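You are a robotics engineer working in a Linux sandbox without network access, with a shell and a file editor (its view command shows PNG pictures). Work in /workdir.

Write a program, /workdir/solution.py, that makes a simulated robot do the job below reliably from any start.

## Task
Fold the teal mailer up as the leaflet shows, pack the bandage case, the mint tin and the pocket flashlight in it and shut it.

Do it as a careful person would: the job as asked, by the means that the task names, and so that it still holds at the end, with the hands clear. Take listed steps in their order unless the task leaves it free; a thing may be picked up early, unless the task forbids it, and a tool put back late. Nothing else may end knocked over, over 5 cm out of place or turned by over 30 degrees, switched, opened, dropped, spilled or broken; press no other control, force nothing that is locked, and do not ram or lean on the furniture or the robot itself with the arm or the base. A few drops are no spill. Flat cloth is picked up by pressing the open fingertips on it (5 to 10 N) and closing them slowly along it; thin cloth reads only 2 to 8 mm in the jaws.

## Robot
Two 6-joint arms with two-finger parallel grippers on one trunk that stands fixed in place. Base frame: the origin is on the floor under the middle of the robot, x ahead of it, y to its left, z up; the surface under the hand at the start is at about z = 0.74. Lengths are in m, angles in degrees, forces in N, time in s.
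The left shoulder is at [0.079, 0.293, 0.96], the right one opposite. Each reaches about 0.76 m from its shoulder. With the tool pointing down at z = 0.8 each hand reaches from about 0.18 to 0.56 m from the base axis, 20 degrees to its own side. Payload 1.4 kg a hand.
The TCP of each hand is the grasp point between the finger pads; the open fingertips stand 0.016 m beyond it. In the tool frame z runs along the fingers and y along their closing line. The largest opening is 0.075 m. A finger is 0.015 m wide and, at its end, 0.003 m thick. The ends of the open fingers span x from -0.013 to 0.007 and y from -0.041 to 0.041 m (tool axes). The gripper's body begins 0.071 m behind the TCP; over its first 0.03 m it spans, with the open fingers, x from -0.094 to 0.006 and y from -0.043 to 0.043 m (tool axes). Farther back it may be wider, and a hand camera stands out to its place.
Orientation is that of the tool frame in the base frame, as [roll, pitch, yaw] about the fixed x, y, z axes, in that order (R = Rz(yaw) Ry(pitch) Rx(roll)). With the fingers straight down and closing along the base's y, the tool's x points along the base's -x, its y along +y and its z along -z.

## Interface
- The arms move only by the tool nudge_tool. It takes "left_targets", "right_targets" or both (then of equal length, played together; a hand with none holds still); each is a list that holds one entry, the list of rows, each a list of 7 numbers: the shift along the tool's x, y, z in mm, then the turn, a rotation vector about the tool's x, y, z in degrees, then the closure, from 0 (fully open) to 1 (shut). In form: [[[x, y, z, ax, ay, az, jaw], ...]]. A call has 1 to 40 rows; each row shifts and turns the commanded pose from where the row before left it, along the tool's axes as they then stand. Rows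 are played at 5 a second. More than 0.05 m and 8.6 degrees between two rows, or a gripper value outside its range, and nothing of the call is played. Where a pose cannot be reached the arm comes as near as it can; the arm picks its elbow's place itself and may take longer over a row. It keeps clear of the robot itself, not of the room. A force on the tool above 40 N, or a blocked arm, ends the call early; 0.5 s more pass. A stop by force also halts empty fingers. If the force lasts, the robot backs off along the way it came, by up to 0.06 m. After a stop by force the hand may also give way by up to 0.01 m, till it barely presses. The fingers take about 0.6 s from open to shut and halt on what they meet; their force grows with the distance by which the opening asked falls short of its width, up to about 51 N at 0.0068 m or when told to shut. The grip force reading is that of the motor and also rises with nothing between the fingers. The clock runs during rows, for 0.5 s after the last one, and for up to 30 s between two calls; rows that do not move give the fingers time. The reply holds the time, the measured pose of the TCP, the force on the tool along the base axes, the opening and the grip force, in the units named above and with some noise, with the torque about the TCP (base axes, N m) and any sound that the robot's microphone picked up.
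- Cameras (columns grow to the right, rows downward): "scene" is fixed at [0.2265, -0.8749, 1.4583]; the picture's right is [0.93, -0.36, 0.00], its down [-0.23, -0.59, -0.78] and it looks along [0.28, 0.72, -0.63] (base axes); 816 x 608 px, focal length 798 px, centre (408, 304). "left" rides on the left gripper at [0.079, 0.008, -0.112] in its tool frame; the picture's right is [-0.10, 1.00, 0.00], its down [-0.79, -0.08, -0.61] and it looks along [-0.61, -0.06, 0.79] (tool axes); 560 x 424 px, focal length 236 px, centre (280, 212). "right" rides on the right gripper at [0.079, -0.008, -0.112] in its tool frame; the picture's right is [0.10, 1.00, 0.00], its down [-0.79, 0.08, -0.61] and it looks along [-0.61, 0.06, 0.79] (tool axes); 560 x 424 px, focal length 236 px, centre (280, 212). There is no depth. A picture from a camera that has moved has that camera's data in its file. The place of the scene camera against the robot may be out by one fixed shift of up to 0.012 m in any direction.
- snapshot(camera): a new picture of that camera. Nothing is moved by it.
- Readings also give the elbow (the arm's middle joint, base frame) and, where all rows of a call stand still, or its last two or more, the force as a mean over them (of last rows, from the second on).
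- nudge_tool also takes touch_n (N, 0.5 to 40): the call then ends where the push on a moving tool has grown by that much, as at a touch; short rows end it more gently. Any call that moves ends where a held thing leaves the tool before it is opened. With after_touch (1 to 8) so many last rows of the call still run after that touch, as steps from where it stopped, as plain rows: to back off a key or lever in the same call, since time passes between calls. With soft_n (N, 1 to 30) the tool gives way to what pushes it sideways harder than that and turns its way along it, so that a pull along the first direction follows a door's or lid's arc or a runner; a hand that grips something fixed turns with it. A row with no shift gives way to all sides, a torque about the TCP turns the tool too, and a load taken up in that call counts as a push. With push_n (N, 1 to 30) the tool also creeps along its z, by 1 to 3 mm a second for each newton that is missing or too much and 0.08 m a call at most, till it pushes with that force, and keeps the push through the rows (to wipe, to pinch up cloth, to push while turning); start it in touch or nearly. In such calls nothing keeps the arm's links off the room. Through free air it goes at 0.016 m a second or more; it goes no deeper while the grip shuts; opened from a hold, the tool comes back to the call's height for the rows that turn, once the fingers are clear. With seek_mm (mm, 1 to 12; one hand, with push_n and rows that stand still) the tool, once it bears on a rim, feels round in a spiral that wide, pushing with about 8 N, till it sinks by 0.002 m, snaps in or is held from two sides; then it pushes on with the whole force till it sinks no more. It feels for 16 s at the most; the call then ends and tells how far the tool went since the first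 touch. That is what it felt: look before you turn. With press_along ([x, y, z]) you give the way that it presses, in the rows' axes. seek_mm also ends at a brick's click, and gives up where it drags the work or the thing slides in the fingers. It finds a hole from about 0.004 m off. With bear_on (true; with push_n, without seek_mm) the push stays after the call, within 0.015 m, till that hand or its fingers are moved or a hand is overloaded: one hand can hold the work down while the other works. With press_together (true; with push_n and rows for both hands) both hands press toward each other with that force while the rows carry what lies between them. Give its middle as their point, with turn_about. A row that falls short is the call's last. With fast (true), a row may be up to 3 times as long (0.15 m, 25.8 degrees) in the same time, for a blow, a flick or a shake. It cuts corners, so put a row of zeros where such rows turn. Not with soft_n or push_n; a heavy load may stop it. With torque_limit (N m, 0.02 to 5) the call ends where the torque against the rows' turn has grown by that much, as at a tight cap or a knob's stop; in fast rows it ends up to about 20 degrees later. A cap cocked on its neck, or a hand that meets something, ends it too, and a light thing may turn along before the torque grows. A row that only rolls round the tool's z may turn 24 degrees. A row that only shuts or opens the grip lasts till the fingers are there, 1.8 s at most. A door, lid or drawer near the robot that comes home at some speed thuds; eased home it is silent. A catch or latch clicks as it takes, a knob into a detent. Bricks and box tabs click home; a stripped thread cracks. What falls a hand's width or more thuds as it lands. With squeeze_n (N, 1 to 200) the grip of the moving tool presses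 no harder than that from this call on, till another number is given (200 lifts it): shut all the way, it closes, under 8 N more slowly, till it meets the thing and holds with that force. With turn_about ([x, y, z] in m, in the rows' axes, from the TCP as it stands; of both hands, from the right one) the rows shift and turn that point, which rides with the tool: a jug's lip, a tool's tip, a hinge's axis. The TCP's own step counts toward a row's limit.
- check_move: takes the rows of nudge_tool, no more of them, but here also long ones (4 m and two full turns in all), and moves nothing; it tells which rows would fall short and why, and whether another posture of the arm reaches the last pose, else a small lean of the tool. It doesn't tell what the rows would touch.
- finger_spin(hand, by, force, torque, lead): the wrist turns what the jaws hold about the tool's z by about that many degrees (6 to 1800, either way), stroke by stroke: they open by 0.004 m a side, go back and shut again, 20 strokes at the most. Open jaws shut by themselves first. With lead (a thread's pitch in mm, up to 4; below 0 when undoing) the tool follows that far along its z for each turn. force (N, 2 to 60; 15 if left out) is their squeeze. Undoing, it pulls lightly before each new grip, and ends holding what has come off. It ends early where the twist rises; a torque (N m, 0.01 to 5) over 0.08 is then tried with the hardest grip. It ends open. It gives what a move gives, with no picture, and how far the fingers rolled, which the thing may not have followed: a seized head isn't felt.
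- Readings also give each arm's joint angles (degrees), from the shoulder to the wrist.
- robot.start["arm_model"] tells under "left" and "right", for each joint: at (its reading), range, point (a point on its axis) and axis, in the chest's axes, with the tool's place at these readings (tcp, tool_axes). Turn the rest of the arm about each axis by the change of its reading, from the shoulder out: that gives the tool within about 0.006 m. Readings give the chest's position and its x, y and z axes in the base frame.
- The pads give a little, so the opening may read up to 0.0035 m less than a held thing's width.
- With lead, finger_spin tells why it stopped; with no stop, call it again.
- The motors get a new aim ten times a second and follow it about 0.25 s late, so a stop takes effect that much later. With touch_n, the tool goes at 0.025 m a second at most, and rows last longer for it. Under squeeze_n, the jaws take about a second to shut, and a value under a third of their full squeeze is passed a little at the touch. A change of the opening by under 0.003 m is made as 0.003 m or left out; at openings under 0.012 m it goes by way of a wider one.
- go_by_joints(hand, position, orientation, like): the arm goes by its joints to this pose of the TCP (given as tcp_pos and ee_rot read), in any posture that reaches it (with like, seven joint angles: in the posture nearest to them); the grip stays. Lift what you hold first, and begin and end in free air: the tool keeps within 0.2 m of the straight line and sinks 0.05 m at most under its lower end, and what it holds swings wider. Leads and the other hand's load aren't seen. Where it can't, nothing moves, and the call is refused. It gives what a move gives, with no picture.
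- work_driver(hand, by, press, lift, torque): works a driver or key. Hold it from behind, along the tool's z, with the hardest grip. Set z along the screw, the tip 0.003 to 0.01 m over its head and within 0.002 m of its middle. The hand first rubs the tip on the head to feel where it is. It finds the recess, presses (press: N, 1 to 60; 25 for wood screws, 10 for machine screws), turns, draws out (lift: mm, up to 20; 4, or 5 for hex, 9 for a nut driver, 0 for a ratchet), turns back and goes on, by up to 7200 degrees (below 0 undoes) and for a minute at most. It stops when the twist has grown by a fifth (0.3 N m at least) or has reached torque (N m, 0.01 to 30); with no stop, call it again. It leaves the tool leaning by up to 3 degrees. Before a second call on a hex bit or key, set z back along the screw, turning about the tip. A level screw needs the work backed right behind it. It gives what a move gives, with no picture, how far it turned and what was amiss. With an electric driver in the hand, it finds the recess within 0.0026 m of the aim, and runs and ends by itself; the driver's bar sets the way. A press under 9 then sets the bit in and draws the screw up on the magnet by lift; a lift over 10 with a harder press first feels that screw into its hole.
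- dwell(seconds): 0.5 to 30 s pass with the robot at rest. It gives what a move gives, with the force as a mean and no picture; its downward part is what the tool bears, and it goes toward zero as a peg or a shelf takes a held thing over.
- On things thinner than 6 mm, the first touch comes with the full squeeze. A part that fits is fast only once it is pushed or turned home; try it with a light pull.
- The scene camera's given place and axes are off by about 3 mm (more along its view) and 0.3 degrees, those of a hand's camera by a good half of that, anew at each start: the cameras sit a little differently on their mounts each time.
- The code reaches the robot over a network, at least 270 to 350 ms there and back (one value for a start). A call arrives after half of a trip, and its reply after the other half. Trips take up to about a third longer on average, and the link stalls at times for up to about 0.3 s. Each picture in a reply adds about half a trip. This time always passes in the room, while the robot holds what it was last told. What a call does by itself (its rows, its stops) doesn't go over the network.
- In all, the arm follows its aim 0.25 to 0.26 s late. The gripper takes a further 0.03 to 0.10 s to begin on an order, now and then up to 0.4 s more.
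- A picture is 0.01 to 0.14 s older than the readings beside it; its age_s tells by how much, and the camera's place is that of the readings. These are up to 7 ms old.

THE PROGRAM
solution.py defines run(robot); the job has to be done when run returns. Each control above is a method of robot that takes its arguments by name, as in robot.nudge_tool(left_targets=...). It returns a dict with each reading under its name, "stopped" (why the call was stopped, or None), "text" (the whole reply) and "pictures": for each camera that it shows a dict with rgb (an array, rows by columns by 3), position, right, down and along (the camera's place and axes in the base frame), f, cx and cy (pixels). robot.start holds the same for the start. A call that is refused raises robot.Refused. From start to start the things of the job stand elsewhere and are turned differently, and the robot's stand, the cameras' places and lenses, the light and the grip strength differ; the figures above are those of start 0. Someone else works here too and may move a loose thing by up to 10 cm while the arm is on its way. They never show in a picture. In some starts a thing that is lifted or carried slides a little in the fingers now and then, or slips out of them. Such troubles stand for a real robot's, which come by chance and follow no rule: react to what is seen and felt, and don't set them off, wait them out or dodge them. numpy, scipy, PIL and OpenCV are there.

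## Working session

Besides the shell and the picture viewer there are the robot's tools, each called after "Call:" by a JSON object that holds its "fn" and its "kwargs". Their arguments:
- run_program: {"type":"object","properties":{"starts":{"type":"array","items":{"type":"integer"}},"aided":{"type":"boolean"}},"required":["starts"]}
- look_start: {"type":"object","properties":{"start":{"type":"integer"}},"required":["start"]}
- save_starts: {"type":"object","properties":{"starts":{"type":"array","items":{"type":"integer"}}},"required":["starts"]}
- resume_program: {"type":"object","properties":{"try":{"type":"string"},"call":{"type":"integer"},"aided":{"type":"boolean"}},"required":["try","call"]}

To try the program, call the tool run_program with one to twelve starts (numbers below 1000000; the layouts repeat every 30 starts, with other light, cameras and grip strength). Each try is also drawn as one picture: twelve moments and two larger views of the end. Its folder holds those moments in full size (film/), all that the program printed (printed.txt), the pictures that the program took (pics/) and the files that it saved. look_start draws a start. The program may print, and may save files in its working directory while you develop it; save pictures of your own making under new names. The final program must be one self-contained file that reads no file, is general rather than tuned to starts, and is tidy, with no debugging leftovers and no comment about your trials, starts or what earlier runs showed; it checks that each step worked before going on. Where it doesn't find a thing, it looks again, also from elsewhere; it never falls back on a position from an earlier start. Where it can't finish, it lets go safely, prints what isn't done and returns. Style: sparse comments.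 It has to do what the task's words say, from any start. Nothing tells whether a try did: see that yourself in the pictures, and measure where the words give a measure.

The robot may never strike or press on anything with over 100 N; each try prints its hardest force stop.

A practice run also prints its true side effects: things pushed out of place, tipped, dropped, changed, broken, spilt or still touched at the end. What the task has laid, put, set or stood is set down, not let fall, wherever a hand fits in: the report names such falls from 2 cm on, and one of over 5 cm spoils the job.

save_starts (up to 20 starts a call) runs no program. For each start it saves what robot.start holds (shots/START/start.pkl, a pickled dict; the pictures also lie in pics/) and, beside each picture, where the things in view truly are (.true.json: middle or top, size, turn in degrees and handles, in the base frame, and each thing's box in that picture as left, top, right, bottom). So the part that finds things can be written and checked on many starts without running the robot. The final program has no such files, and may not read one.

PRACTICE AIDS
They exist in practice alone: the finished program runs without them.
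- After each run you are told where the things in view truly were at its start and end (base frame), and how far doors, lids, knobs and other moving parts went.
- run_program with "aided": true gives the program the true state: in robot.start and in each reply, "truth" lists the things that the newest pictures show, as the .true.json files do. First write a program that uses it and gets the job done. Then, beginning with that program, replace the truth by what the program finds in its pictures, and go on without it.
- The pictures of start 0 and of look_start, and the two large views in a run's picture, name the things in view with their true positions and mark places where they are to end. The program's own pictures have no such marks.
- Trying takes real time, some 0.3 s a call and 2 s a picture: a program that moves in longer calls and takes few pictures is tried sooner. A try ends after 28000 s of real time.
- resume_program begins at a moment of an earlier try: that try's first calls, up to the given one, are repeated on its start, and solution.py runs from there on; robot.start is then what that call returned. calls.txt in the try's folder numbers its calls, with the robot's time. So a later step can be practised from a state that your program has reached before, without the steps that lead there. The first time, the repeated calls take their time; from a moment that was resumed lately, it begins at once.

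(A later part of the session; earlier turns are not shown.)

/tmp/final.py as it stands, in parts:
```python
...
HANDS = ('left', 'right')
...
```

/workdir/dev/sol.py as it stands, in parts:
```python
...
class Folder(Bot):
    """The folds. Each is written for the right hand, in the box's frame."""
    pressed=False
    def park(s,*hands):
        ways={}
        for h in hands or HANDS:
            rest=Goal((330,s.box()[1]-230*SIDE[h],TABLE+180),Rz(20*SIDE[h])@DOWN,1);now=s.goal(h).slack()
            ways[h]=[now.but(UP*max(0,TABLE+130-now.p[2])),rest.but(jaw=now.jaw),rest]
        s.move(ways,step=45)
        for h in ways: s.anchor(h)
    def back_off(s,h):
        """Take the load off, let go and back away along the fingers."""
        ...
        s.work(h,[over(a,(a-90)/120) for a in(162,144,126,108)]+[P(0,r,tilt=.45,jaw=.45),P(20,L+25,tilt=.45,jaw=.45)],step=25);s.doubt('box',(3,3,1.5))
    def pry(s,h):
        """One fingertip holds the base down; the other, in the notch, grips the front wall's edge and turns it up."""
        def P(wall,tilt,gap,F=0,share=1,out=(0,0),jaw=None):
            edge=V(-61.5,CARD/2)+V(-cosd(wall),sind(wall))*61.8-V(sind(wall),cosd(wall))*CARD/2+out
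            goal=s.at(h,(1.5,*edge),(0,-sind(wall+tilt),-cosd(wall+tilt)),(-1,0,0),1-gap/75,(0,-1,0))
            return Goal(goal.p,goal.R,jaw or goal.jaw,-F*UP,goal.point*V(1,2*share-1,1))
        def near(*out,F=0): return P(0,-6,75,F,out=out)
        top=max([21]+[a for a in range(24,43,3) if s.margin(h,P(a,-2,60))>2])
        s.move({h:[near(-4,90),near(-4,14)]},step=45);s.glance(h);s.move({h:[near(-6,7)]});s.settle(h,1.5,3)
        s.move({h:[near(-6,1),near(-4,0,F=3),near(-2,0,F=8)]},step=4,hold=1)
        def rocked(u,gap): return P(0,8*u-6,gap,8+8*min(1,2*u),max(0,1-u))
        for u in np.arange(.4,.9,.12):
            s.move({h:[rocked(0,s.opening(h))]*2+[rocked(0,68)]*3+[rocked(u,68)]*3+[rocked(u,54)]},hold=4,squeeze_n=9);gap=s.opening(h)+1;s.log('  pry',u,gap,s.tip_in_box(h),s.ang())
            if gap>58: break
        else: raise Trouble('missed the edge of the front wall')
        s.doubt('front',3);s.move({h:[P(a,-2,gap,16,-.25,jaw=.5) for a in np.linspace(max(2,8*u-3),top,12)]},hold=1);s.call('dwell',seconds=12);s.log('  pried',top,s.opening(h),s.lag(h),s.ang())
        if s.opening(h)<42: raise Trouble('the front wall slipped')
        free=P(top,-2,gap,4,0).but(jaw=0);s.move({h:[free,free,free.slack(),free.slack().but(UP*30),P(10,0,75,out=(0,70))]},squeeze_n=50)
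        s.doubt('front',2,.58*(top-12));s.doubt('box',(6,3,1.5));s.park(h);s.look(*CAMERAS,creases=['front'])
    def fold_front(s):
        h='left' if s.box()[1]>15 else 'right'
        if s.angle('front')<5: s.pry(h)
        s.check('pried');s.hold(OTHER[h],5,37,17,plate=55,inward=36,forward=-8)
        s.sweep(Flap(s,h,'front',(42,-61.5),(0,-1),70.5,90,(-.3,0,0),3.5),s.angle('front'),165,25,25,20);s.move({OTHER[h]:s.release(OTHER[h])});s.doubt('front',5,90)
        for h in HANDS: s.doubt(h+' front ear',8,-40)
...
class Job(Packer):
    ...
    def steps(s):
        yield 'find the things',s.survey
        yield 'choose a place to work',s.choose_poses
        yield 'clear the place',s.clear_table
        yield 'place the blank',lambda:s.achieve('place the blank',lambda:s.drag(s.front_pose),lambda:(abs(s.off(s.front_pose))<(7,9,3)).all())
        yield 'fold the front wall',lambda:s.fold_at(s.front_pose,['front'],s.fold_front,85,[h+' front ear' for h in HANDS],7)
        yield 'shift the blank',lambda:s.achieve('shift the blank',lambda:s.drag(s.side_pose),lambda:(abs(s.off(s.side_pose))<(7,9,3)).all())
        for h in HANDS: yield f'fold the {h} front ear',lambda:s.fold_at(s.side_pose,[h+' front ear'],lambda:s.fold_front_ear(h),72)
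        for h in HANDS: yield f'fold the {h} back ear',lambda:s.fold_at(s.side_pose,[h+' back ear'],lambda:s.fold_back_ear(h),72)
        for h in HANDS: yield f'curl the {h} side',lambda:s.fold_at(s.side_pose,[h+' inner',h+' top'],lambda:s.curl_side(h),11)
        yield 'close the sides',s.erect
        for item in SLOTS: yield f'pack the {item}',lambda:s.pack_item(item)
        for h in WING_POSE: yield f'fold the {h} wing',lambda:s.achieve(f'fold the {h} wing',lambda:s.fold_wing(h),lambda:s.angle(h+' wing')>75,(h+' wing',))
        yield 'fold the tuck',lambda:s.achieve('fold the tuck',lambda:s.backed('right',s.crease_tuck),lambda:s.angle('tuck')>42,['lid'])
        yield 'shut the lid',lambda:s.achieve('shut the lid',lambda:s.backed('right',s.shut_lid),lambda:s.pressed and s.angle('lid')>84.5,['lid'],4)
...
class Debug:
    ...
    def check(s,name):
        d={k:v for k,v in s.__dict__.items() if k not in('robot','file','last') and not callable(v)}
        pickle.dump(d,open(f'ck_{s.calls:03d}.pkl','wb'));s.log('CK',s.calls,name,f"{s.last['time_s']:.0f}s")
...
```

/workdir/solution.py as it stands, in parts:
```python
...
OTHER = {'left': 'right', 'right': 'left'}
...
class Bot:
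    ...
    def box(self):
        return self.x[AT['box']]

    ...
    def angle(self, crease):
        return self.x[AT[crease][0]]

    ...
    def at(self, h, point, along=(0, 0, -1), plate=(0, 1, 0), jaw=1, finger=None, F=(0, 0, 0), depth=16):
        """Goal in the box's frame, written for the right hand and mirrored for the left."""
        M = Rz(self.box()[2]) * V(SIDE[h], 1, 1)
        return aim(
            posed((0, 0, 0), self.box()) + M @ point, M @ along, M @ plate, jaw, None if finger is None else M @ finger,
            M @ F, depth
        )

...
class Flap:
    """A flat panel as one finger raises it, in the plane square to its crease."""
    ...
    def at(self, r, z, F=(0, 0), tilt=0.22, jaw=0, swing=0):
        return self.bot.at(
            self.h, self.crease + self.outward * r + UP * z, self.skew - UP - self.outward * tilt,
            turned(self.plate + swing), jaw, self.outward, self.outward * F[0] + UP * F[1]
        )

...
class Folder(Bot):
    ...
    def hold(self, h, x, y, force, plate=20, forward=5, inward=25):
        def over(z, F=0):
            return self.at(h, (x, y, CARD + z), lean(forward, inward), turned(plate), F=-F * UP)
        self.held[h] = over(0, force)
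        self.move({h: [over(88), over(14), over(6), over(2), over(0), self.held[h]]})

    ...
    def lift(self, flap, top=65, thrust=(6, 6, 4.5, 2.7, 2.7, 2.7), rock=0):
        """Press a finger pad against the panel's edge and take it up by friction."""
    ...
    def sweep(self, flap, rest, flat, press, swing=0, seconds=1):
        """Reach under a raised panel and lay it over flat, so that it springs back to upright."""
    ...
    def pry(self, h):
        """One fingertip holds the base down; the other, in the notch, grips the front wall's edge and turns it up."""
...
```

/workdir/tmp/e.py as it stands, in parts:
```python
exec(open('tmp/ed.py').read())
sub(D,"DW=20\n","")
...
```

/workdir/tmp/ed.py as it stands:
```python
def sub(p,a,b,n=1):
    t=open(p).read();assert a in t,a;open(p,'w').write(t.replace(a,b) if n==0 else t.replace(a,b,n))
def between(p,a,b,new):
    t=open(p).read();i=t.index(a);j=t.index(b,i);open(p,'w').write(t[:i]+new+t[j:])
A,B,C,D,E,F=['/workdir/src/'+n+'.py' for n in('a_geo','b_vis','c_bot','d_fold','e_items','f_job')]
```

```bash
cd /workdir && cp -r src /tmp/src_139b
python3 - <<'E'
exec(open('tmp/ed.py').read())
sub(D,"    pressed=False\n","    pressed=False;front_tries=0\n")
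sub(D,"def pry(s,h):","def pry(s,h,x):")
sub(D,"goal=s.at(h,(1.5,*edge)","goal=s.at(h,(x,*edge)")
sub(D,"""        h='left' if s.box()[1]>15 else 'right'
        if s.angle('front')<5: s.pry(h)
        s.check('pried');s.hold(OTHER[h],5,37,17,plate=55,inward=36,forward=-8)
        s.sweep(Flap(s,h,'front',(42,-61.5),(0,-1),70.5,90,(-.3,0,0),3.5),s.angle('front'),165,25,25,20);""","""        \"\"\"The edge is first raised by its notch or, every other try, by friction.\"\"\"
        h='left' if s.box()[1]>15 else 'right';wall=Flap(s,h,'front',(42,-61.5),(0,-1),70.5,90,(-.3,0,0),3.5);s.front_tries+=1
        if s.angle('front')<5 and s.front_tries%2: s.pry(h,(1.5,-1,4)[s.front_tries//2%3])
        s.check('pried');s.hold(OTHER[h],5,37,17,plate=55,inward=36,forward=-8)
        if s.angle('front')<5: s.lift(wall,60,(7,7,6,5,4,4))
        s.sweep(wall,s.angle('front'),165,25,25,20);""")
E
PRE="from inj import cut_pry;cut_pry(s,6,Trouble)" tmp/rs 140_start156 53 'fold the front wall' 'fold the front wall'; cat solution.py
```

```text
import sys; sys.path.insert(0,'/workdir/dev')
from sol import *
def run(robot):
    s=Dev(robot,'/workdir/runs/140_start156/ck_053.pkl')
    from inj import cut_pry;cut_pry(s,6,Trouble)
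    s.go('fold the front wall','fold the front wall')
```

Call:
{"fn": "resume_program", "kwargs": {"try": "140_start156", "call": 53, "aided": true}}

```text
start 156: the program ran to its end; ended at 295 s after 94 calls; force stops 0; side effects: none; picture: runs/146_start156/film.png
truly, at the start (base frame, m): teal mailer middle [0.418, -0.1, 0.741], turned -102.0 degrees; bandage case middle [0.536, 0.272, 0.748], turned 95.0 degrees; teal mailer inside top [0.422, -0.101, 0.743], turned -102.0 degrees; mint tin middle [0.644, 0.124, 0.748], turned 175.0 degrees; pocket flashlight middle [0.492, -0.415, 0.748], turned 37.0 degrees; teal mailer left front ear middle [0.351, 0.045, 0.741], turned to -0.0 degrees (shut 90.0, open 0.0); teal mailer right outer wall middle [0.388, -0.236, 0.741], turned to 0.0 degrees (shut 90.0, open 0.0); teal mailer right wall top middle [0.38, -0.274, 0.741], turned to 0.0 degrees (shut 90.0, open 0.0); teal mailer right front ear middle [0.297, -0.205, 0.741], turned to -0.0 degrees (shut 90.0, open 0.0); teal mailer right inner wall middle [0.372, -0.312, 0.741], turned to 0.0 degrees (shut 90.0, open 0.0); teal mailer left outer wall middle [0.447, 0.035, 0.741], turned to 0.0 degrees (shut 90.0, open 0.0); teal mailer left wall top middle [0.456, 0.073, 0.741], turned to 0.0 degrees (shut 90.0, open 0.0); teal mailer right back ear middle [0.484, -0.246, 0.741], turned to 0.0 degrees (shut 90.0, open 0.0); teal mailer left inner wall middle [0.464, 0.111, 0.741], turned to 0.0 degrees (shut 90.0, open 0.0); teal mailer front wall middle [0.323, -0.08, 0.741], turned to 0.0 degrees (shut 90.0, open 0.0); teal mailer back wall middle [0.513, -0.121, 0.741], turned to -0.0 degrees (shut 90.0, open 0.0)
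truly, at the end (base frame, m): teal mailer middle [0.439, 0.0, 0.741], turned -90.0 degrees; bandage case middle [0.536, 0.272, 0.748], turned 95.0 degrees; teal mailer inside top [0.443, 0.0, 0.743], turned -90.0 degrees; mint tin middle [0.521, 0.388, 0.748], turned -169.0 degrees; pocket flashlight middle [0.492, -0.415, 0.748], turned 37.0 degrees; teal mailer right front ear middle [0.361, -0.119, 0.778], turned to -45.3 degrees (shut 90.0, open 0.0); teal mailer left front ear middle [0.362, 0.12, 0.778], turned to -45.3 degrees (shut 90.0, open 0.0); teal mailer right inner wall middle [0.438, -0.216, 0.742], turned to -0.0 degrees (shut 90.0, open 0.0); teal mailer right wall top middle [0.438, -0.178, 0.742], turned to 0.1 degrees (shut 90.0, open 0.0); teal mailer left inner wall middle [0.44, 0.216, 0.742], turned to -0.0 degrees (shut 90.0, open 0.0); teal mailer left wall top middle [0.44, 0.178, 0.742], turned to 0.1 degrees (shut 90.0, open 0.0); teal mailer right outer wall middle [0.438, -0.139, 0.741], turned to -0.0 degrees (shut 90.0, open 0.0); teal mailer left outer wall middle [0.439, 0.139, 0.741], turned to -0.0 degrees (shut 90.0, open 0.0); teal mailer front wall middle [0.381, 0.0, 0.777], turned to 96.8 degrees (shut 90.0, open 0.0); teal mailer right back ear middle [0.534, -0.128, 0.742], turned to 0.0 degrees (shut 90.0, open 0.0); teal mailer left back ear middle [0.535, 0.127, 0.742], turned to 0.0 degrees (shut 90.0, open 0.0)
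truly, parts that move: teal mailer left front ear turns from 90 (shut) to 0 (open) degrees: -0 at the start, -78.9 to 0.1 on the way, -45.3 at the end; teal mailer right outer wall turns from 90 (shut) to 0 (open) degrees: 0 at the start, 0 to 0 on the way, -0 at the end; teal mailer right wall top turns from 90 (shut) to 0 (open) degrees: 0 at the start, 0 to 0.1 on the way, 0.1 at the end; teal mailer right front ear turns from 90 (shut) to 0 (open) degrees: -0 at the start, -78.9 to -0 on the way, -45.3 at the end; teal mailer right inner wall turns from 90 (shut) to 0 (open) degrees: 0 at the start, 0 to 0 on the way, -0 at the end; teal mailer left outer wall turns from 90 (shut) to 0 (open) degrees: 0 at the start, 0 to 0.1 on the way, -0 at the end; teal mailer left wall top turns from 90 (shut) to 0 (open) degrees: 0 at the start, 0 to 0.1 on the way, 0.1 at the end; teal mailer right back ear turns from 90 (shut) to 0 (open) degrees: 0 at the start, 0 to 0 on the way, 0 at the end
```

```bash
cd /workdir; cut -c1-170 $(ls -d runs/*|tail -1)/log.txt
```

```text
== fold the front wall 53 cpu0
CK 53 fold the front 85s
look 56 glance 0.0% (437,-4,-91)  | T+2,-0,-0
  pry 0.4 56.0 (-2,-104,0) | T+2,-0,-0
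  pry 0.52 59.5 (-2,-95,-0) | T+2,-0,-0
INJECT | T+2,-0,-0 FW=13
  raise the front wall slipped
TROUBLE the front wall slipped | T+2,-0,-0
look 70 achieve 0.0% (447,-5,-90)  | T+3,-0,+0 FW=0
CK 70 fold the front 120s
CK 70 pried 120s
look 74 glance 0.5% (447,-5,-90)  | T+3,-0,+0
  push (-40,29) | T+3,-0,+0
look 81 glance 0.5% (448,-4,-90)  | T+2,-1,+0
look 84 glance 0.5% (448,-5,-90)  | T+2,-0,+0
  push (-4,2) | T+3,+1,+0
  lift (2,96) | T+3,+1,+0
  scan front 41.9 (0) 5.7717743
  searched 0.0208 0.0039 (449,-4,-90)
look 90 glance 0.4% (449,-4,-90)  | T+2,+0,+0
look 93 glance 0.5% (449,-4,-90)  | T+2,+0,+0
  push (-6,2) | T+2,+0,+0
  lift (2,96) | T+2,+0,+0
  scan front 21.5 (0) 1.0902405
look 100 glance 0.4% (449,-4,-90)  | T+2,+0,+0
  raise the front could not be lifted
TROUBLE the front could not be lifted | T+2,+0,+0
look 106 achieve 0.0% (451,-2,-90)  | T+2,-1,+0
CK 106 fold the front 182s
  stroke (0, 1) 50 (451,-2,-90) (437,0,-90)
look 109 stroke 0.1% (451,-3,-90)  | T+2,-0,+0
  slid (10,-1,2) (8,-2,1)
look 115 stroke 0.1% (436,-0,-90)  | T+2,+0,-0
look 119 glance 0.0% (436,-0,-90)  | T+2,+0,-0
  pry 0.4 56.4 (-4,-103,0) | T+2,+0,-0
  pry 0.52 58.3 (-4,-95,0) | T+2,+0,-0
  pried 24 55.8 (0,-0,2) | T+2,+0,-0 FW=23
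look 133 pry 0.0% (436,-0,-90) front=7 | T+2,+0,+0 FW=8
CK 133 pried 241s
look 137 glance 0.4% (436,-0,-90)  | T+2,+0,+0
  under (53,63) (3,-6,-1) | T+3,+0,+0 FW=61
  flat (49,162) | T+3,+0,+0 FW=162 LFE=-79 RFE=-79
look 147 achieve 0.0% (437,0,-90) front=97 lfe=-44 rfe=-44 | T+2,-0,+0 FW=97 LFE=-45 RFE=-45
CK 147 END 293s
| T+2,-0,+0
```

```bash
cd /workdir && PRE="from inj import cut_pry;cut_pry(s,8,Trouble)" tmp/rs 140_start156 53 'fold the front wall' 'fold the front wall'
```

```text
(no output)
```

Call:
{"fn": "resume_program", "kwargs": {"try": "140_start156", "call": 53, "aided": true}}

```text
start 156: the program ran to its end; ended at 208 s after 54 calls; force stops 0; side effects: none; picture: runs/147_start156/film.png
truly, at the start (base frame, m): teal mailer middle [0.418, -0.1, 0.741], turned -102.0 degrees; bandage case middle [0.536, 0.272, 0.748], turned 95.0 degrees; teal mailer inside top [0.422, -0.101, 0.743], turned -102.0 degrees; mint tin middle [0.644, 0.124, 0.748], turned 175.0 degrees; pocket flashlight middle [0.492, -0.415, 0.748], turned 37.0 degrees; teal mailer left front ear middle [0.351, 0.045, 0.741], turned to -0.0 degrees (shut 90.0, open 0.0); teal mailer right outer wall middle [0.388, -0.236, 0.741], turned to 0.0 degrees (shut 90.0, open 0.0); teal mailer right wall top middle [0.38, -0.274, 0.741], turned to 0.0 degrees (shut 90.0, open 0.0); teal mailer right front ear middle [0.297, -0.205, 0.741], turned to -0.0 degrees (shut 90.0, open 0.0); teal mailer right inner wall middle [0.372, -0.312, 0.741], turned to 0.0 degrees (shut 90.0, open 0.0); teal mailer left outer wall middle [0.447, 0.035, 0.741], turned to 0.0 degrees (shut 90.0, open 0.0); teal mailer left wall top middle [0.456, 0.073, 0.741],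 turned to 0.0 degrees (shut 90.0, open 0.0); teal mailer right back ear middle [0.484, -0.246, 0.741], turned to 0.0 degrees (shut 90.0, open 0.0); teal mailer left inner wall middle [0.464, 0.111, 0.741], turned to 0.0 degrees (shut 90.0, open 0.0); teal mailer front wall middle [0.323, -0.08, 0.741], turned to 0.0 degrees (shut 90.0, open 0.0); teal mailer back wall middle [0.513, -0.121, 0.741], turned to -0.0 degrees (shut 90.0, open 0.0)
truly, at the end (base frame, m): teal mailer middle [0.438, 0.0, 0.741], turned -90.0 degrees; bandage case middle [0.536, 0.272, 0.748], turned 95.0 degrees; teal mailer inside top [0.442, 0.0, 0.743], turned -90.0 degrees; mint tin middle [0.521, 0.388, 0.748], turned -169.0 degrees; pocket flashlight middle [0.492, -0.415, 0.748], turned 37.0 degrees; teal mailer left front ear middle [0.361, 0.12, 0.778], turned to -44.9 degrees (shut 90.0, open 0.0); teal mailer right front ear middle [0.361, -0.119, 0.778], turned to -44.9 degrees (shut 90.0, open 0.0); teal mailer left inner wall middle [0.438, 0.216, 0.742], turned to -0.0 degrees (shut 90.0, open 0.0); teal mailer right inner wall middle [0.438, -0.216, 0.742], turned to 0.0 degrees (shut 90.0, open 0.0); teal mailer left wall top middle [0.438, 0.178, 0.742], turned to 0.1 degrees (shut 90.0, open 0.0); teal mailer right wall top middle [0.438, -0.178, 0.742], turned to 0.1 degrees (shut 90.0, open 0.0); teal mailer left outer wall middle [0.438, 0.139, 0.742], turned to 0.0 degrees (shut 90.0, open 0.0); teal mailer right outer wall middle [0.438, -0.139, 0.741], turned to -0.0 degrees (shut 90.0, open 0.0); teal mailer front wall middle [0.381, 0.0, 0.777], turned to 96.6 degrees (shut 90.0, open 0.0); teal mailer right back ear middle [0.534, -0.127, 0.742], turned to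 0.0 degrees (shut 90.0, open 0.0); teal mailer left back ear middle [0.534, 0.128, 0.742], turned to 0.0 degrees (shut 90.0, open 0.0)
truly, parts that move: teal mailer left front ear turns from 90 (shut) to 0 (open) degrees: -0 at the start, -78.4 to -0 on the way, -44.9 at the end; teal mailer right outer wall turns from 90 (shut) to 0 (open) degrees: 0 at the start, 0 to 0.3 on the way, -0 at the end; teal mailer right wall top turns from 90 (shut) to 0 (open) degrees: 0 at the start, 0 to 0.1 on the way, 0.1 at the end; teal mailer right front ear turns from 90 (shut) to 0 (open) degrees: -0 at the start, -78.4 to -0 on the way, -44.9 at the end; teal mailer right inner wall turns from 90 (shut) to 0 (open) degrees: 0 at the start, 0 to 0 on the way, 0 at the end; teal mailer left outer wall turns from 90 (shut) to 0 (open) degrees: 0 at the start, 0 to 0.3 on the way, 0 at the end; teal mailer left wall top turns from 90 (shut) to 0 (open) degrees: 0 at the start, 0 to 0.1 on the way, 0.1 at the end; teal mailer right back ear turns from 90 (shut) to 0 (open) degrees: 0 at the start, 0 to 0 on the way, 0 at the end
```

```bash
cd /workdir; cut -c1-170 $(ls -d runs/*|tail -1)/log.txt
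```

```text
== fold the front wall 53 cpu1
CK 53 fold the front 85s
look 56 glance 0.0% (437,-4,-91)  | T+2,-0,-0
  pry 0.4 56.8 (-1,-104,0) | T+2,-0,+1
  pry 0.52 63.8 (-2,-94,-0) | T+2,-0,+1
INJECT | T+2,-0,+1 FW=18
  raise the front wall slipped
TROUBLE the front wall slipped | T+2,-0,+1
STOP 66 row 2 (right hand): the held thing left the tool; the commanded 
  anchor left (2,-1,3)
  anchor right (1,1,3)
look 73 achieve 0.0% (449,-5,-91)  | T+3,+0,-0 FW=3
CK 73 fold the front 123s
  stroke (0, 1) 50 (449,-5,-91) (437,0,-90)
look 76 stroke 0.1% (450,-6,-91)  | T+2,+1,-0
  slid (9,-2,2) (8,-2,0)
look 82 stroke 0.1% (435,-0,-90) front=3 | T+2,+0,+0
CK 83 pried 139s
look 87 glance 0.5% (435,-0,-90)  | T+2,+0,+0
  push (-6,1) | T+3,+0,+0
  lift (-4,58) | T+3,+0,+0 FW=54
look 94 glance 0.5% (436,0,-90) front=24 | T+2,-0,+0 FW=24
look 97 glance 0.4% (436,0,-90)  | T+2,-0,+0
  under (51,71) (-5,-6,-1) | T+2,-0,+0 t2 FW=64
  flat (41,161) | T+2,-0,+0 FW=161 LFE=-78 RFE=-78
look 107 achieve 0.0% (436,0,-90) front=97 lfe=-43 rfe=-44 | T+2,-0,+0 FW=97 LFE=-45 RFE=-45
CK 107 END 206s
| T+2,-0,+0
```

```bash
cd /workdir && python3 - <<'E'
exec(open('tmp/ed.py').read())
sub(F,"[h+' front ear' for h in HANDS],7)","[h+' front ear' for h in HANDS],9)")
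E
python3 tmp/final.py && python3 -c "import solution" && cp solution.py tmp/final_148.py && diff tmp/final_139.py solution.py
```

```text
2221 lines; 0 too long
913a914
>     front_tries = 0
1055c1056
<     def pry(self, h):
---
>     def pry(self, h, x):
1061c1062
<                 h, (1.5, *edge), (0, -sind(wall + tilt), -cosd(wall + tilt)), (-1, 0, 0), 1 - gap / 75, (0, -1, 0)
---
>                 h, (x, *edge), (0, -sind(wall + tilt), -cosd(wall + tilt)), (-1, 0, 0), 1 - gap / 75, (0, -1, 0)
1085a1087
>         self.doubt('front', 3)
1097a1100
>         """The edge is first raised by its notch or, every other try, by friction."""
1099,1100c1102,1105
<         if self.angle('front') < 5:
<             self.pry(h)
---
>         wall = Flap(self, h, 'front', (42, -61.5), (0, -1), 70.5, 90, (-0.3, 0, 0), 3.5)
>         self.front_tries += 1
>         if self.angle('front') < 5 and self.front_tries % 2:
>             self.pry(h, (1.5, -1, 4)[self.front_tries // 2 % 3])
1102,1105c1107,1109
<         self.sweep(
<             Flap(self, h, 'front', (42, -61.5), (0, -1), 70.5, 90, (-0.3, 0, 0), 3.5), self.angle('front'), 165, 25, 25,
<             20
<         )
---
>         if self.angle('front') < 5:
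>             self.lift(wall, 60, (7, 7, 6, 5, 4, 4))
>         self.sweep(wall, self.angle('front'), 165, 25, 25, 20)
2156c2160
<             lambda: self.fold_at(self.front_pose, ['front'], self.fold_front, 85, [h + ' front ear' for h in HANDS], 7)
---
>             lambda: self.fold_at(self.front_pose, ['front'], self.fold_front, 85, [h + ' front ear' for h in HANDS], 9)
```

Call:
{"fn": "run_program", "kwargs": {"starts": [162,163,164,165,166,167,168,169,170,171,172,173], "aided": false}}

```text
start 162: the program ran to its end; ended at 1193 s after 597 calls; force stops 1, the hardest at 40 N; side effects: none; picture: runs/148_start162/film.png
truly, at the start (base frame, m): teal mailer middle [0.463, 0.092, 0.741], turned -58.0 degrees; bandage case middle [0.353, 0.376, 0.748], turned -152.0 degrees; teal mailer inside top [0.466, 0.094, 0.743], turned -58.0 degrees; mint tin middle [0.235, 0.157, 0.748], turned -46.0 degrees; pocket flashlight middle [0.365, -0.304, 0.748], turned 95.0 degrees; teal mailer left front ear middle [0.315, 0.15, 0.741], turned to -0.0 degrees (shut 90.0, open 0.0); teal mailer front wall middle [0.381, 0.041, 0.741], turned to 0.0 degrees (shut 90.0, open 0.0); teal mailer left wall top middle [0.369, 0.243, 0.741], turned to 0.0 degrees (shut 90.0, open 0.0); teal mailer left outer wall middle [0.39, 0.21, 0.741], turned to 0.0 degrees (shut 90.0, open 0.0); teal mailer left inner wall middle [0.349, 0.275, 0.741], turned to 0.0 degrees (shut 90.0, open 0.0); teal mailer right front ear middle [0.449, -0.067, 0.741], turned to -0.0 degrees (shut 90.0, open 0.0); teal mailer left back ear middle [0.477, 0.25, 0.741], turned to 0.0 degrees (shut 90.0, open 0.0); teal mailer right outer wall middle [0.536, -0.027, 0.741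], turned to 0.0 degrees (shut 90.0, open 0.0); teal mailer right wall top middle [0.557, -0.06, 0.741], turned to 0.0 degrees (shut 90.0, open 0.0); teal mailer back wall middle [0.546, 0.143, 0.741], turned to -0.0 degrees (shut 90.0, open 0.0); teal mailer right inner wall middle [0.577, -0.092, 0.741], turned to 0.0 degrees (shut 90.0, open 0.0)
truly, at the end (base frame, m): teal mailer left wall top middle [0.389, 0.09, 0.813], turned to 87.4 degrees (shut 90.0, open 0.0); teal mailer right wall top middle [0.43, -0.106, 0.813], turned to 89.3 degrees (shut 90.0, open 0.0); teal mailer left outer wall middle [0.389, 0.093, 0.777], turned to 89.6 degrees (shut 90.0, open 0.0); teal mailer left lid wing middle [0.392, 0.083, 0.784], turned to 89.3 degrees (shut 90.0, open 0.0); teal mailer left inner wall middle [0.39, 0.086, 0.778], turned to 92.0 degrees (shut 90.0, open 0.0); teal mailer right outer wall middle [0.43, -0.109, 0.777], turned to 89.6 degrees (shut 90.0, open 0.0); teal mailer right lid wing middle [0.429, -0.098, 0.784], turned to 89.6 degrees (shut 90.0, open 0.0); teal mailer right inner wall middle [0.429, -0.102, 0.778], turned to 90.1 degrees (shut 90.0, open 0.0); teal mailer front wall middle [0.349, -0.02, 0.777], turned to 89.3 degrees (shut 90.0, open 0.0); teal mailer tuck flap middle [0.352, -0.02, 0.776], turned to 88.5 degrees (shut 90.0, open 0.0); teal mailer lid middle [0.41, -0.008, 0.81], turned to 91.1 degrees (shut 90.0, open 0.0); teal mailer back wall middle [0.469, 0.004, 0.777], turned to 91.1 degrees (shut 90.0, open 0.0); leaflet middle [0.702, -0.389, 0.873], turned -106.0 degrees
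truly, parts that move: teal mailer left front ear turns from 90 (shut) to 0 (open) degrees: -0 at the start, -78.9 to 167.1 on the way, 89.6 at the end; teal mailer front wall turns from 90 (shut) to 0 (open) degrees: 0 at the start, 0 to 161.6 on the way, 89.3 at the end; teal mailer left wall top turns from 90 (shut) to 0 (open) degrees: 0 at the start, -0.7 to 90.3 on the way, 87.4 at the end; teal mailer left outer wall turns from 90 (shut) to 0 (open) degrees: 0 at the start, 0 to 90.5 on the way, 89.6 at the end; teal mailer left inner wall turns from 90 (shut) to 0 (open) degrees: 0 at the start, 0 to 139.2 on the way, 92 at the end; teal mailer right front ear turns from 90 (shut) to 0 (open) degrees: -0 at the start, -78.9 to 163.5 on the way, 89.6 at the end; teal mailer left back ear turns from 90 (shut) to 0 (open) degrees: 0 at the start, 0 to 172 on the way, 89.5 at the end; teal mailer right outer wall turns from 90 (shut) to 0 (open) degrees: 0 at the start, 0 to 90.5 on the way, 89.6 at the end
The mailer is folded, packed and shut.

start 163: the program ran to its end; ended at 946 s after 486 calls; force stops 0; side effects: none; picture: runs/148_start163/film.png
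truly, at the start (base frame, m): teal mailer middle [0.365, -0.04, 0.741], turned -100.0 degrees; bandage case middle [0.551, 0.211, 0.748], turned 127.0 degrees; teal mailer inside top [0.369, -0.041, 0.743], turned -100.0 degrees; mint tin middle [0.372, 0.32, 0.748], turned 88.0 degrees; pocket flashlight middle [0.433, -0.426, 0.748], turned 49.0 degrees; teal mailer right outer wall middle [0.34, -0.177, 0.741], turned to 0.0 degrees (shut 90.0, open 0.0); teal mailer right front ear middle [0.248, -0.149, 0.741], turned to -0.0 degrees (shut 90.0, open 0.0); teal mailer right wall top middle [0.333, -0.215, 0.741], turned to 0.0 degrees (shut 90.0, open 0.0); teal mailer left front ear middle [0.293, 0.102, 0.741], turned to -0.0 degrees (shut 90.0, open 0.0); teal mailer right inner wall middle [0.326, -0.253, 0.741], turned to 0.0 degrees (shut 90.0, open 0.0); teal mailer front wall middle [0.27, -0.023, 0.741], turned to 0.0 degrees (shut 90.0, open 0.0); teal mailer right back ear middle [0.436, -0.183, 0.741], turned to 0.0 degrees (shut 90.0, open 0.0); teal mailer left wall top middle [0.397, 0.135, 0.741], turned to 0.0 degrees (shut 90.0, open 0.0); teal mailer left outer wall middle [0.39, 0.097, 0.741], turned to 0.0 degrees (shut 90.0, open 0.0); teal mailer left inner wall middle [0.403, 0.172, 0.741], turned to 0.0 degrees (shut 90.0, open 0.0); teal mailer back wall middle [0.46, -0.058, 0.741], turned to -0.0 degrees (shut 90.0, open 0.0)
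truly, at the end (base frame, m): teal mailer left wall top middle [0.386, 0.09, 0.813], turned to 88.9 degrees (shut 90.0, open 0.0); teal mailer right wall top middle [0.432, -0.106, 0.813], turned to 88.6 degrees (shut 90.0, open 0.0); teal mailer left outer wall middle [0.385, 0.093, 0.777], turned to 89.6 degrees (shut 90.0, open 0.0); teal mailer right outer wall middle [0.432, -0.109, 0.777], turned to 89.6 degrees (shut 90.0, open 0.0); teal mailer left lid wing middle [0.389, 0.082, 0.784], turned to 89.4 degrees (shut 90.0, open 0.0); teal mailer left inner wall middle [0.387, 0.086, 0.778], turned to 90.5 degrees (shut 90.0, open 0.0); teal mailer right lid wing middle [0.431, -0.098, 0.784], turned to 89.7 degrees (shut 90.0, open 0.0); teal mailer right inner wall middle [0.431, -0.102, 0.778], turned to 90.8 degrees (shut 90.0, open 0.0); teal mailer front wall middle [0.349, -0.022, 0.777], turned to 89.3 degrees (shut 90.0, open 0.0); teal mailer tuck flap middle [0.351, -0.021, 0.776], turned to 88.5 degrees (shut 90.0, open 0.0); teal mailer lid middle [0.409, -0.008, 0.81], turned to 91.2 degrees (shut 90.0, open 0.0); teal mailer back wall middle [0.468, 0.006, 0.777], turned to 91.0 degrees (shut 90.0, open 0.0)
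truly, parts that move: teal mailer right outer wall turns from 90 (shut) to 0 (open) degrees: 0 at the start, -0.1 to 90.4 on the way, 89.6 at the end; teal mailer right front ear turns from 90 (shut) to 0 (open) degrees: -0 at the start, -78.9 to 164 on the way, 89.6 at the end; teal mailer right wall top turns from 90 (shut) to 0 (open) degrees: 0 at the start, 0 to 90.3 on the way, 88.6 at the end; teal mailer left front ear turns from 90 (shut) to 0 (open) degrees: -0 at the start, -78.9 to 162.3 on the way, 89.8 at the end; teal mailer right inner wall turns from 90 (shut) to 0 (open) degrees: 0 at the start, 0 to 138.1 on the way, 90.8 at the end; teal mailer front wall turns from 90 (shut) to 0 (open) degrees: 0 at the start, 0 to 161.5 on the way, 89.3 at the end; teal mailer right back ear turns from 90 (shut) to 0 (open) degrees: 0 at the start, 0 to 172 on the way, 89.6 at the end; teal mailer left wall top turns from 90 (shut) to 0 (open) degrees: 0 at the start, 0 to 91.5 on the way, 88.9 at the end
The mailer is folded, packed and shut.

start 164: the program ran to its end; ended at 931 s after 478 calls; force stops 0; side effects: none; picture: runs/148_start164/film.png
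truly, at the start (base frame, m): teal mailer middle [0.365, -0.061, 0.741], turned -24.0 degrees; bandage case middle [0.253, 0.18, 0.748], turned 106.0 degrees; teal mailer inside top [0.367, -0.058, 0.743], turned -24.0 degrees; mint tin middle [0.587, 0.286, 0.748], turned 30.0 degrees; pocket flashlight middle [0.373, -0.407, 0.748], turned 131.0 degrees; teal mailer left lid wing middle [0.336, 0.163, 0.741], turned to 0.0 degrees (shut 90.0, open 0.0); teal mailer left back ear middle [0.288, 0.078, 0.741], turned to 0.0 degrees (shut 90.0, open 0.0); teal mailer front wall middle [0.326, -0.149, 0.741], turned to 0.0 degrees (shut 90.0, open 0.0); teal mailer lid middle [0.444, 0.114, 0.741], turned to -0.0 degrees (shut 90.0, open 0.0); teal mailer back wall middle [0.405, 0.027, 0.741], turned to -0.0 degrees (shut 90.0, open 0.0); teal mailer left outer wall middle [0.239, -0.004, 0.741], turned to -0.0 degrees (shut 90.0, open 0.0); teal mailer left front ear middle [0.21, -0.096, 0.741], turned to -0.0 degrees (shut 90.0, open 0.0); teal mailer left wall top middle [0.203, 0.012, 0.741], turned to -0.0 degrees (shut 90.0, open 0.0); teal mailer left inner wall middle [0.168, 0.027, 0.741], turned to -0.0 degrees (shut 90.0, open 0.0); teal mailer right front ear middle [0.443, -0.201, 0.741], turned to -0.0 degrees (shut 90.0, open 0.0); teal mailer tuck flap middle [0.482, 0.198, 0.741], turned to -0.0 degrees (shut 90.0, open 0.0)
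truly, at the end (base frame, m): teal mailer left wall top middle [0.398, 0.089, 0.813], turned to 89.3 degrees (shut 90.0, open 0.0); teal mailer right wall top middle [0.439, -0.107, 0.813], turned to 88.2 degrees (shut 90.0, open 0.0); teal mailer left outer wall middle [0.397, 0.092, 0.777], turned to 89.6 degrees (shut 90.0, open 0.0); teal mailer left lid wing middle [0.401, 0.081, 0.784], turned to 89.3 degrees (shut 90.0, open 0.0); teal mailer left inner wall middle [0.399, 0.085, 0.778], turned to 90.1 degrees (shut 90.0, open 0.0); teal mailer right outer wall middle [0.44, -0.111, 0.777], turned to 89.6 degrees (shut 90.0, open 0.0); teal mailer right lid wing middle [0.438, -0.099, 0.784], turned to 89.8 degrees (shut 90.0, open 0.0); teal mailer right inner wall middle [0.438, -0.104, 0.778], turned to 91.2 degrees (shut 90.0, open 0.0); teal mailer front wall middle [0.358, -0.022, 0.777], turned to 89.3 degrees (shut 90.0, open 0.0); teal mailer tuck flap middle [0.361, -0.021, 0.776], turned to 88.4 degrees (shut 90.0, open 0.0); teal mailer lid middle [0.419, -0.009, 0.81], turned to 91.2 degrees (shut 90.0, open 0.0)
truly, parts that move: teal mailer left lid wing turns from 90 (shut) to 0 (open) degrees: 0 at the start, -3.5 to 172 on the way, 89.3 at the end; teal mailer left back ear turns from 90 (shut) to 0 (open) degrees: 0 at the start, 0 to 172 on the way, 89.5 at the end; teal mailer front wall turns from 90 (shut) to 0 (open) degrees: 0 at the start, 0 to 161.4 on the way, 89.3 at the end; teal mailer lid turns from 90 (shut) to 0 (open) degrees: -0 at the start, -2 to 91.2 on the way, 91.2 at the end; teal mailer back wall turns from 90 (shut) to 0 (open) degrees: -0 at the start, -0 to 92.2 on the way, 91 at the end; teal mailer left outer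 wall turns from 90 (shut) to 0 (open) degrees: -0 at the start, -0 to 90.5 on the way, 89.6 at the end; teal mailer left front ear turns from 90 (shut) to 0 (open) degrees: -0 at the start, -78.8 to 163.3 on the way, 89.6 at the end; teal mailer left wall top turns from 90 (shut) to 0 (open) degrees: -0 at the start, -0 to 91.3 on the way, 89.3 at the end
The mailer is folded, packed and shut.

start 165: the program ran to its end; ended at 967 s after 496 calls; force stops 0; side effects: none; picture: runs/148_start165/film.png
truly, at the start (base frame, m): teal mailer middle [0.349, -0.078, 0.741], turned -81.0 degrees; bandage case middle [0.231, 0.338, 0.748], turned -106.0 degrees; teal mailer inside top [0.353, -0.078, 0.743], turned -81.0 degrees; mint tin middle [0.432, 0.21, 0.748], turned 176.0 degrees; pocket flashlight middle [0.467, -0.408, 0.748], turned -164.0 degrees; teal mailer left inner wall middle [0.317, 0.135, 0.741], turned to 0.0 degrees (shut 90.0, open 0.0); teal mailer left wall top middle [0.323, 0.097, 0.741], turned to 0.0 degrees (shut 90.0, open 0.0); teal mailer left outer wall middle [0.329, 0.059, 0.741], turned to 0.0 degrees (shut 90.0, open 0.0); teal mailer left back ear middle [0.425, 0.062, 0.741], turned to 0.0 degrees (shut 90.0, open 0.0); teal mailer front wall middle [0.254, -0.093, 0.741], turned to 0.0 degrees (shut 90.0, open 0.0); teal mailer right front ear middle [0.274, -0.219, 0.741], turned to -0.0 degrees (shut 90.0, open 0.0); teal mailer right outer wall middle [0.37, -0.216, 0.741], turned to 0.0 degrees (shut 90.0, open 0.0); teal mailer left front ear middle [0.236, 0.033, 0.741], turned to -0.0 degrees (shut 90.0, open 0.0); teal mailer left lid wing middle [0.522, 0.068, 0.741], turned to 0.0 degrees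 (shut 90.0, open 0.0); teal mailer right wall top middle [0.376, -0.254, 0.741], turned to 0.0 degrees (shut 90.0, open 0.0); teal mailer right inner wall middle [0.382, -0.292, 0.741], turned to 0.0 degrees (shut 90.0, open 0.0)
truly, at the end (base frame, m): teal mailer left wall top middle [0.388, 0.091, 0.813], turned to 88.7 degrees (shut 90.0, open 0.0); teal mailer right wall top middle [0.425, -0.106, 0.813], turned to 87.7 degrees (shut 90.0, open 0.0); teal mailer left outer wall middle [0.387, 0.094, 0.777], turned to 89.6 degrees (shut 90.0, open 0.0); teal mailer left lid wing middle [0.39, 0.083, 0.784], turned to 89.4 degrees (shut 90.0, open 0.0); teal mailer left inner wall middle [0.389, 0.087, 0.778], turned to 90.7 degrees (shut 90.0, open 0.0); teal mailer right outer wall middle [0.425, -0.11, 0.777], turned to 89.6 degrees (shut 90.0, open 0.0); teal mailer right lid wing middle [0.424, -0.098, 0.784], turned to 89.2 degrees (shut 90.0, open 0.0); teal mailer right inner wall middle [0.424, -0.103, 0.778], turned to 91.7 degrees (shut 90.0, open 0.0); teal mailer front wall middle [0.345, -0.019, 0.777], turned to 89.4 degrees (shut 90.0, open 0.0); teal mailer tuck flap middle [0.348, -0.019, 0.776], turned to 88.4 degrees (shut 90.0, open 0.0); teal mailer lid middle [0.407, -0.008, 0.81], turned to 91.2 degrees (shut 90.0, open 0.0); leaflet middle [0.748, -0.37, 0.873], turned -96.0 degrees
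truly, parts that move: teal mailer left inner wall turns from 90 (shut) to 0 (open) degrees: 0 at the start, 0 to 139.5 on the way, 90.7 at the end; teal mailer left wall top turns from 90 (shut) to 0 (open) degrees: 0 at the start, -0.6 to 90.9 on the way, 88.7 at the end; teal mailer left outer wall turns from 90 (shut) to 0 (open) degrees: 0 at the start, 0 to 90.5 on the way, 89.6 at the end; teal mailer left back ear turns from 90 (shut) to 0 (open) degrees: 0 at the start, 0 to 172 on the way, 89.6 at the end; teal mailer front wall turns from 90 (shut) to 0 (open) degrees: 0 at the start, 0 to 161.5 on the way, 89.4 at the end; teal mailer right front ear turns from 90 (shut) to 0 (open) degrees: -0 at the start, -78.9 to 166.6 on the way, 89.6 at the end; teal mailer right outer wall turns from 90 (shut) to 0 (open) degrees: 0 at the start, 0 to 90.4 on the way, 89.6 at the end; teal mailer left front ear turns from 90 (shut) to 0 (open) degrees: -0 at the start, -78.9 to 167.5 on the way, 89.6 at the end
The mailer is folded, packed and shut.

start 166: the program ran to its end; ended at 1330 s after 605 calls; force stops 0; side effects: none; picture: runs/148_start166/film.png
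truly, at the start (base frame, m): teal mailer middle [0.285, 0.002, 0.741], turned -113.0 degrees; bandage case middle [0.529, 0.183, 0.748], turned -178.0 degrees; teal mailer inside top [0.289, 0.001, 0.743], turned -113.0 degrees; mint tin middle [0.514, 0.372, 0.748], turned 134.0 degrees; pocket flashlight middle [0.351, -0.283, 0.748], turned -65.0 degrees; teal mailer left inner wall middle [0.371, 0.201, 0.741], turned to 0.0 degrees (shut 90.0, open 0.0); teal mailer left wall top middle [0.356, 0.166, 0.741], turned to 0.0 degrees (shut 90.0, open 0.0); teal mailer left outer wall middle [0.34, 0.13, 0.741], turned to 0.0 degrees (shut 90.0, open 0.0); teal mailer right back ear middle [0.323, -0.153, 0.741], turned to 0.0 degrees (shut 90.0, open 0.0); teal mailer left front ear middle [0.248, 0.157, 0.741], turned to -0.0 degrees (shut 90.0, open 0.0); teal mailer right outer wall middle [0.23, -0.125, 0.741], turned to 0.0 degrees (shut 90.0, open 0.0); teal mailer left back ear middle [0.424, 0.082, 0.741], turned to 0.0 degrees (shut 90.0, open 0.0); teal mailer right wall top middle [0.215, -0.161, 0.741], turned to 0.0 degrees (shut 90.0, open 0.0); teal mailer back wall middle [0.374, -0.036, 0.741], turned to -0.0 degrees (shut 90.0, open 0.0); teal mailer right lid wing middle [0.415, -0.183, 0.741], turned to 0.0 degrees (shut 90.0, open 0.0); teal mailer right inner wall middle [0.2, -0.196, 0.741], turned to 0.0 degrees (shut 90.0, open 0.0)
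truly, at the end (base frame, m): teal mailer left wall top middle [0.399, 0.079, 0.813], turned to 88.1 degrees (shut 90.0, open 0.0); teal mailer right wall top middle [0.438, -0.117, 0.813], turned to 88.8 degrees (shut 90.0, open 0.0); teal mailer left outer wall middle [0.398, 0.083, 0.777], turned to 89.6 degrees (shut 90.0, open 0.0); teal mailer left lid wing middle [0.402, 0.072, 0.784], turned to 89.4 degrees (shut 90.0, open 0.0); teal mailer left inner wall middle [0.4, 0.076, 0.778], turned to 91.3 degrees (shut 90.0, open 0.0); teal mailer right outer wall middle [0.439, -0.12, 0.777], turned to 89.6 degrees (shut 90.0, open 0.0); teal mailer right lid wing middle [0.438, -0.109, 0.784], turned to 89.2 degrees (shut 90.0, open 0.0); teal mailer right inner wall middle [0.438, -0.113, 0.778], turned to 90.6 degrees (shut 90.0, open 0.0); teal mailer front wall middle [0.358, -0.031, 0.777], turned to 89.3 degrees (shut 90.0, open 0.0); teal mailer tuck flap middle [0.361, -0.03, 0.776], turned to 88.4 degrees (shut 90.0, open 0.0); teal mailer lid middle [0.419, -0.019, 0.81], turned to 91.2 degrees (shut 90.0, open 0.0); teal mailer back wall middle [0.478, -0.007, 0.777], turned to 91.0 degrees (shut 90.0, open 0.0); leaflet middle [0.594, -0.408, 0.873], turned -85.0 degrees
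truly, parts that move: teal mailer left inner wall turns from 90 (shut) to 0 (open) degrees: 0 at the start, 0 to 138.5 on the way, 91.3 at the end; teal mailer left wall top turns from 90 (shut) to 0 (open) degrees: 0 at the start, -0.7 to 90.6 on the way, 88.1 at the end; teal mailer left outer wall turns from 90 (shut) to 0 (open) degrees: 0 at the start, 0 to 90.4 on the way, 89.6 at the end; teal mailer right back ear turns from 90 (shut) to 0 (open) degrees: 0 at the start, 0 to 172 on the way, 89.5 at the end; teal mailer left front ear turns from 90 (shut) to 0 (open) degrees: -0 at the start, -78.3 to 163.8 on the way, 89.6 at the end; teal mailer right outer wall turns from 90 (shut) to 0 (open) degrees: 0 at the start, 0 to 90.4 on the way, 89.6 at the end; teal mailer left back ear turns from 90 (shut) to 0 (open) degrees: 0 at the start, 0 to 172 on the way, 89.6 at the end; teal mailer right wall top turns from 90 (shut) to 0 (open) degrees: 0 at the start, -0.6 to 91.3 on the way, 88.8 at the end
The mailer is folded, packed and shut.

start 167: the program ran to its end; ended at 979 s after 512 calls; force stops 0; side effects: none; picture: runs/148_start167/film.png
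truly, at the start (base frame, m): teal mailer middle [0.301, -0.085, 0.741], turned -105.0 degrees; bandage case middle [0.503, 0.219, 0.748], turned -159.0 degrees; teal mailer inside top [0.305, -0.086, 0.743], turned -105.0 degrees; mint tin middle [0.547, 0.08, 0.748], turned -148.0 degrees; pocket flashlight middle [0.403, -0.35, 0.748], turned 120.0 degrees; teal mailer right back ear middle [0.36, -0.233, 0.741], turned to 0.0 degrees (shut 90.0, open 0.0); teal mailer right outer wall middle [0.265, -0.219, 0.741], turned to 0.0 degrees (shut 90.0, open 0.0); teal mailer right wall top middle [0.255, -0.257, 0.741], turned to 0.0 degrees (shut 90.0, open 0.0); teal mailer back wall middle [0.395, -0.11, 0.741], turned to -0.0 degrees (shut 90.0, open 0.0); teal mailer right inner wall middle [0.245, -0.294, 0.741], turned to 0.0 degrees (shut 90.0, open 0.0); teal mailer right lid wing middle [0.456, -0.25, 0.741], turned to 0.0 degrees (shut 90.0, open 0.0); teal mailer right front ear middle [0.175, -0.183, 0.741], turned to -0.0 degrees (shut 90.0, open 0.0); teal mailer lid middle [0.487, -0.135, 0.741], turned to -0.0 degrees (shut 90.0, open 0.0); teal mailer front wall middle [0.207, -0.06, 0.741], turned to 0.0 degrees (shut 90.0, open 0.0); mail time stamp middle [0.35, 0.79, 0.83], turned 180.0 degrees; teal mailer left back ear middle [0.427, 0.013, 0.741], turned to 0.0 degrees (shut 90.0, open 0.0)
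truly, at the end (base frame, m): teal mailer left wall top middle [0.386, 0.084, 0.813], turned to 87.8 degrees (shut 90.0, open 0.0); teal mailer right wall top middle [0.424, -0.113, 0.813], turned to 89.0 degrees (shut 90.0, open 0.0); teal mailer left outer wall middle [0.386, 0.087, 0.777], turned to 89.6 degrees (shut 90.0, open 0.0); teal mailer left lid wing middle [0.389, 0.076, 0.784], turned to 90.4 degrees (shut 90.0, open 0.0); teal mailer left inner wall middle [0.387, 0.08, 0.778], turned to 91.6 degrees (shut 90.0, open 0.0); teal mailer right outer wall middle [0.425, -0.116, 0.777], turned to 89.6 degrees (shut 90.0, open 0.0); teal mailer right lid wing middle [0.424, -0.105, 0.784], turned to 89.2 degrees (shut 90.0, open 0.0); teal mailer right inner wall middle [0.423, -0.109, 0.778], turned to 90.4 degrees (shut 90.0, open 0.0); teal mailer front wall middle [0.344, -0.026, 0.777], turned to 89.4 degrees (shut 90.0, open 0.0); teal mailer tuck flap middle [0.347, -0.026, 0.776], turned to 88.1 degrees (shut 90.0, open 0.0); teal mailer lid middle [0.406, -0.015, 0.81], turned to 91.5 degrees (shut 90.0, open 0.0)
truly, parts that move: teal mailer right back ear turns from 90 (shut) to 0 (open) degrees: 0 at the start, 0 to 172 on the way, 89.6 at the end; teal mailer right outer wall turns from 90 (shut) to 0 (open) degrees: 0 at the start, 0 to 90.4 on the way, 89.6 at the end; teal mailer right wall top turns from 90 (shut) to 0 (open) degrees: 0 at the start, -0.5 to 91.5 on the way, 89 at the end; teal mailer back wall turns from 90 (shut) to 0 (open) degrees: -0 at the start, -0.1 to 92.2 on the way, 90.7 at the end; teal mailer right inner wall turns from 90 (shut) to 0 (open) degrees: 0 at the start, 0 to 138.4 on the way, 90.4 at the end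; teal mailer right lid wing turns from 90 (shut) to 0 (open) degrees: 0 at the start, 0 to 172 on the way, 89.2 at the end; teal mailer right front ear turns from 90 (shut) to 0 (open) degrees: -0 at the start, -78.8 to 165.9 on the way, 89.6 at the end; teal mailer lid turns from 90 (shut) to 0 (open) degrees: -0 at the start, -2 to 91.5 on the way, 91.5 at the end
The mailer is folded, packed and shut.

start 168: the program ran to its end; ended at 965 s after 492 calls; force stops 0; side effects: none; picture: runs/148_start168/film.png
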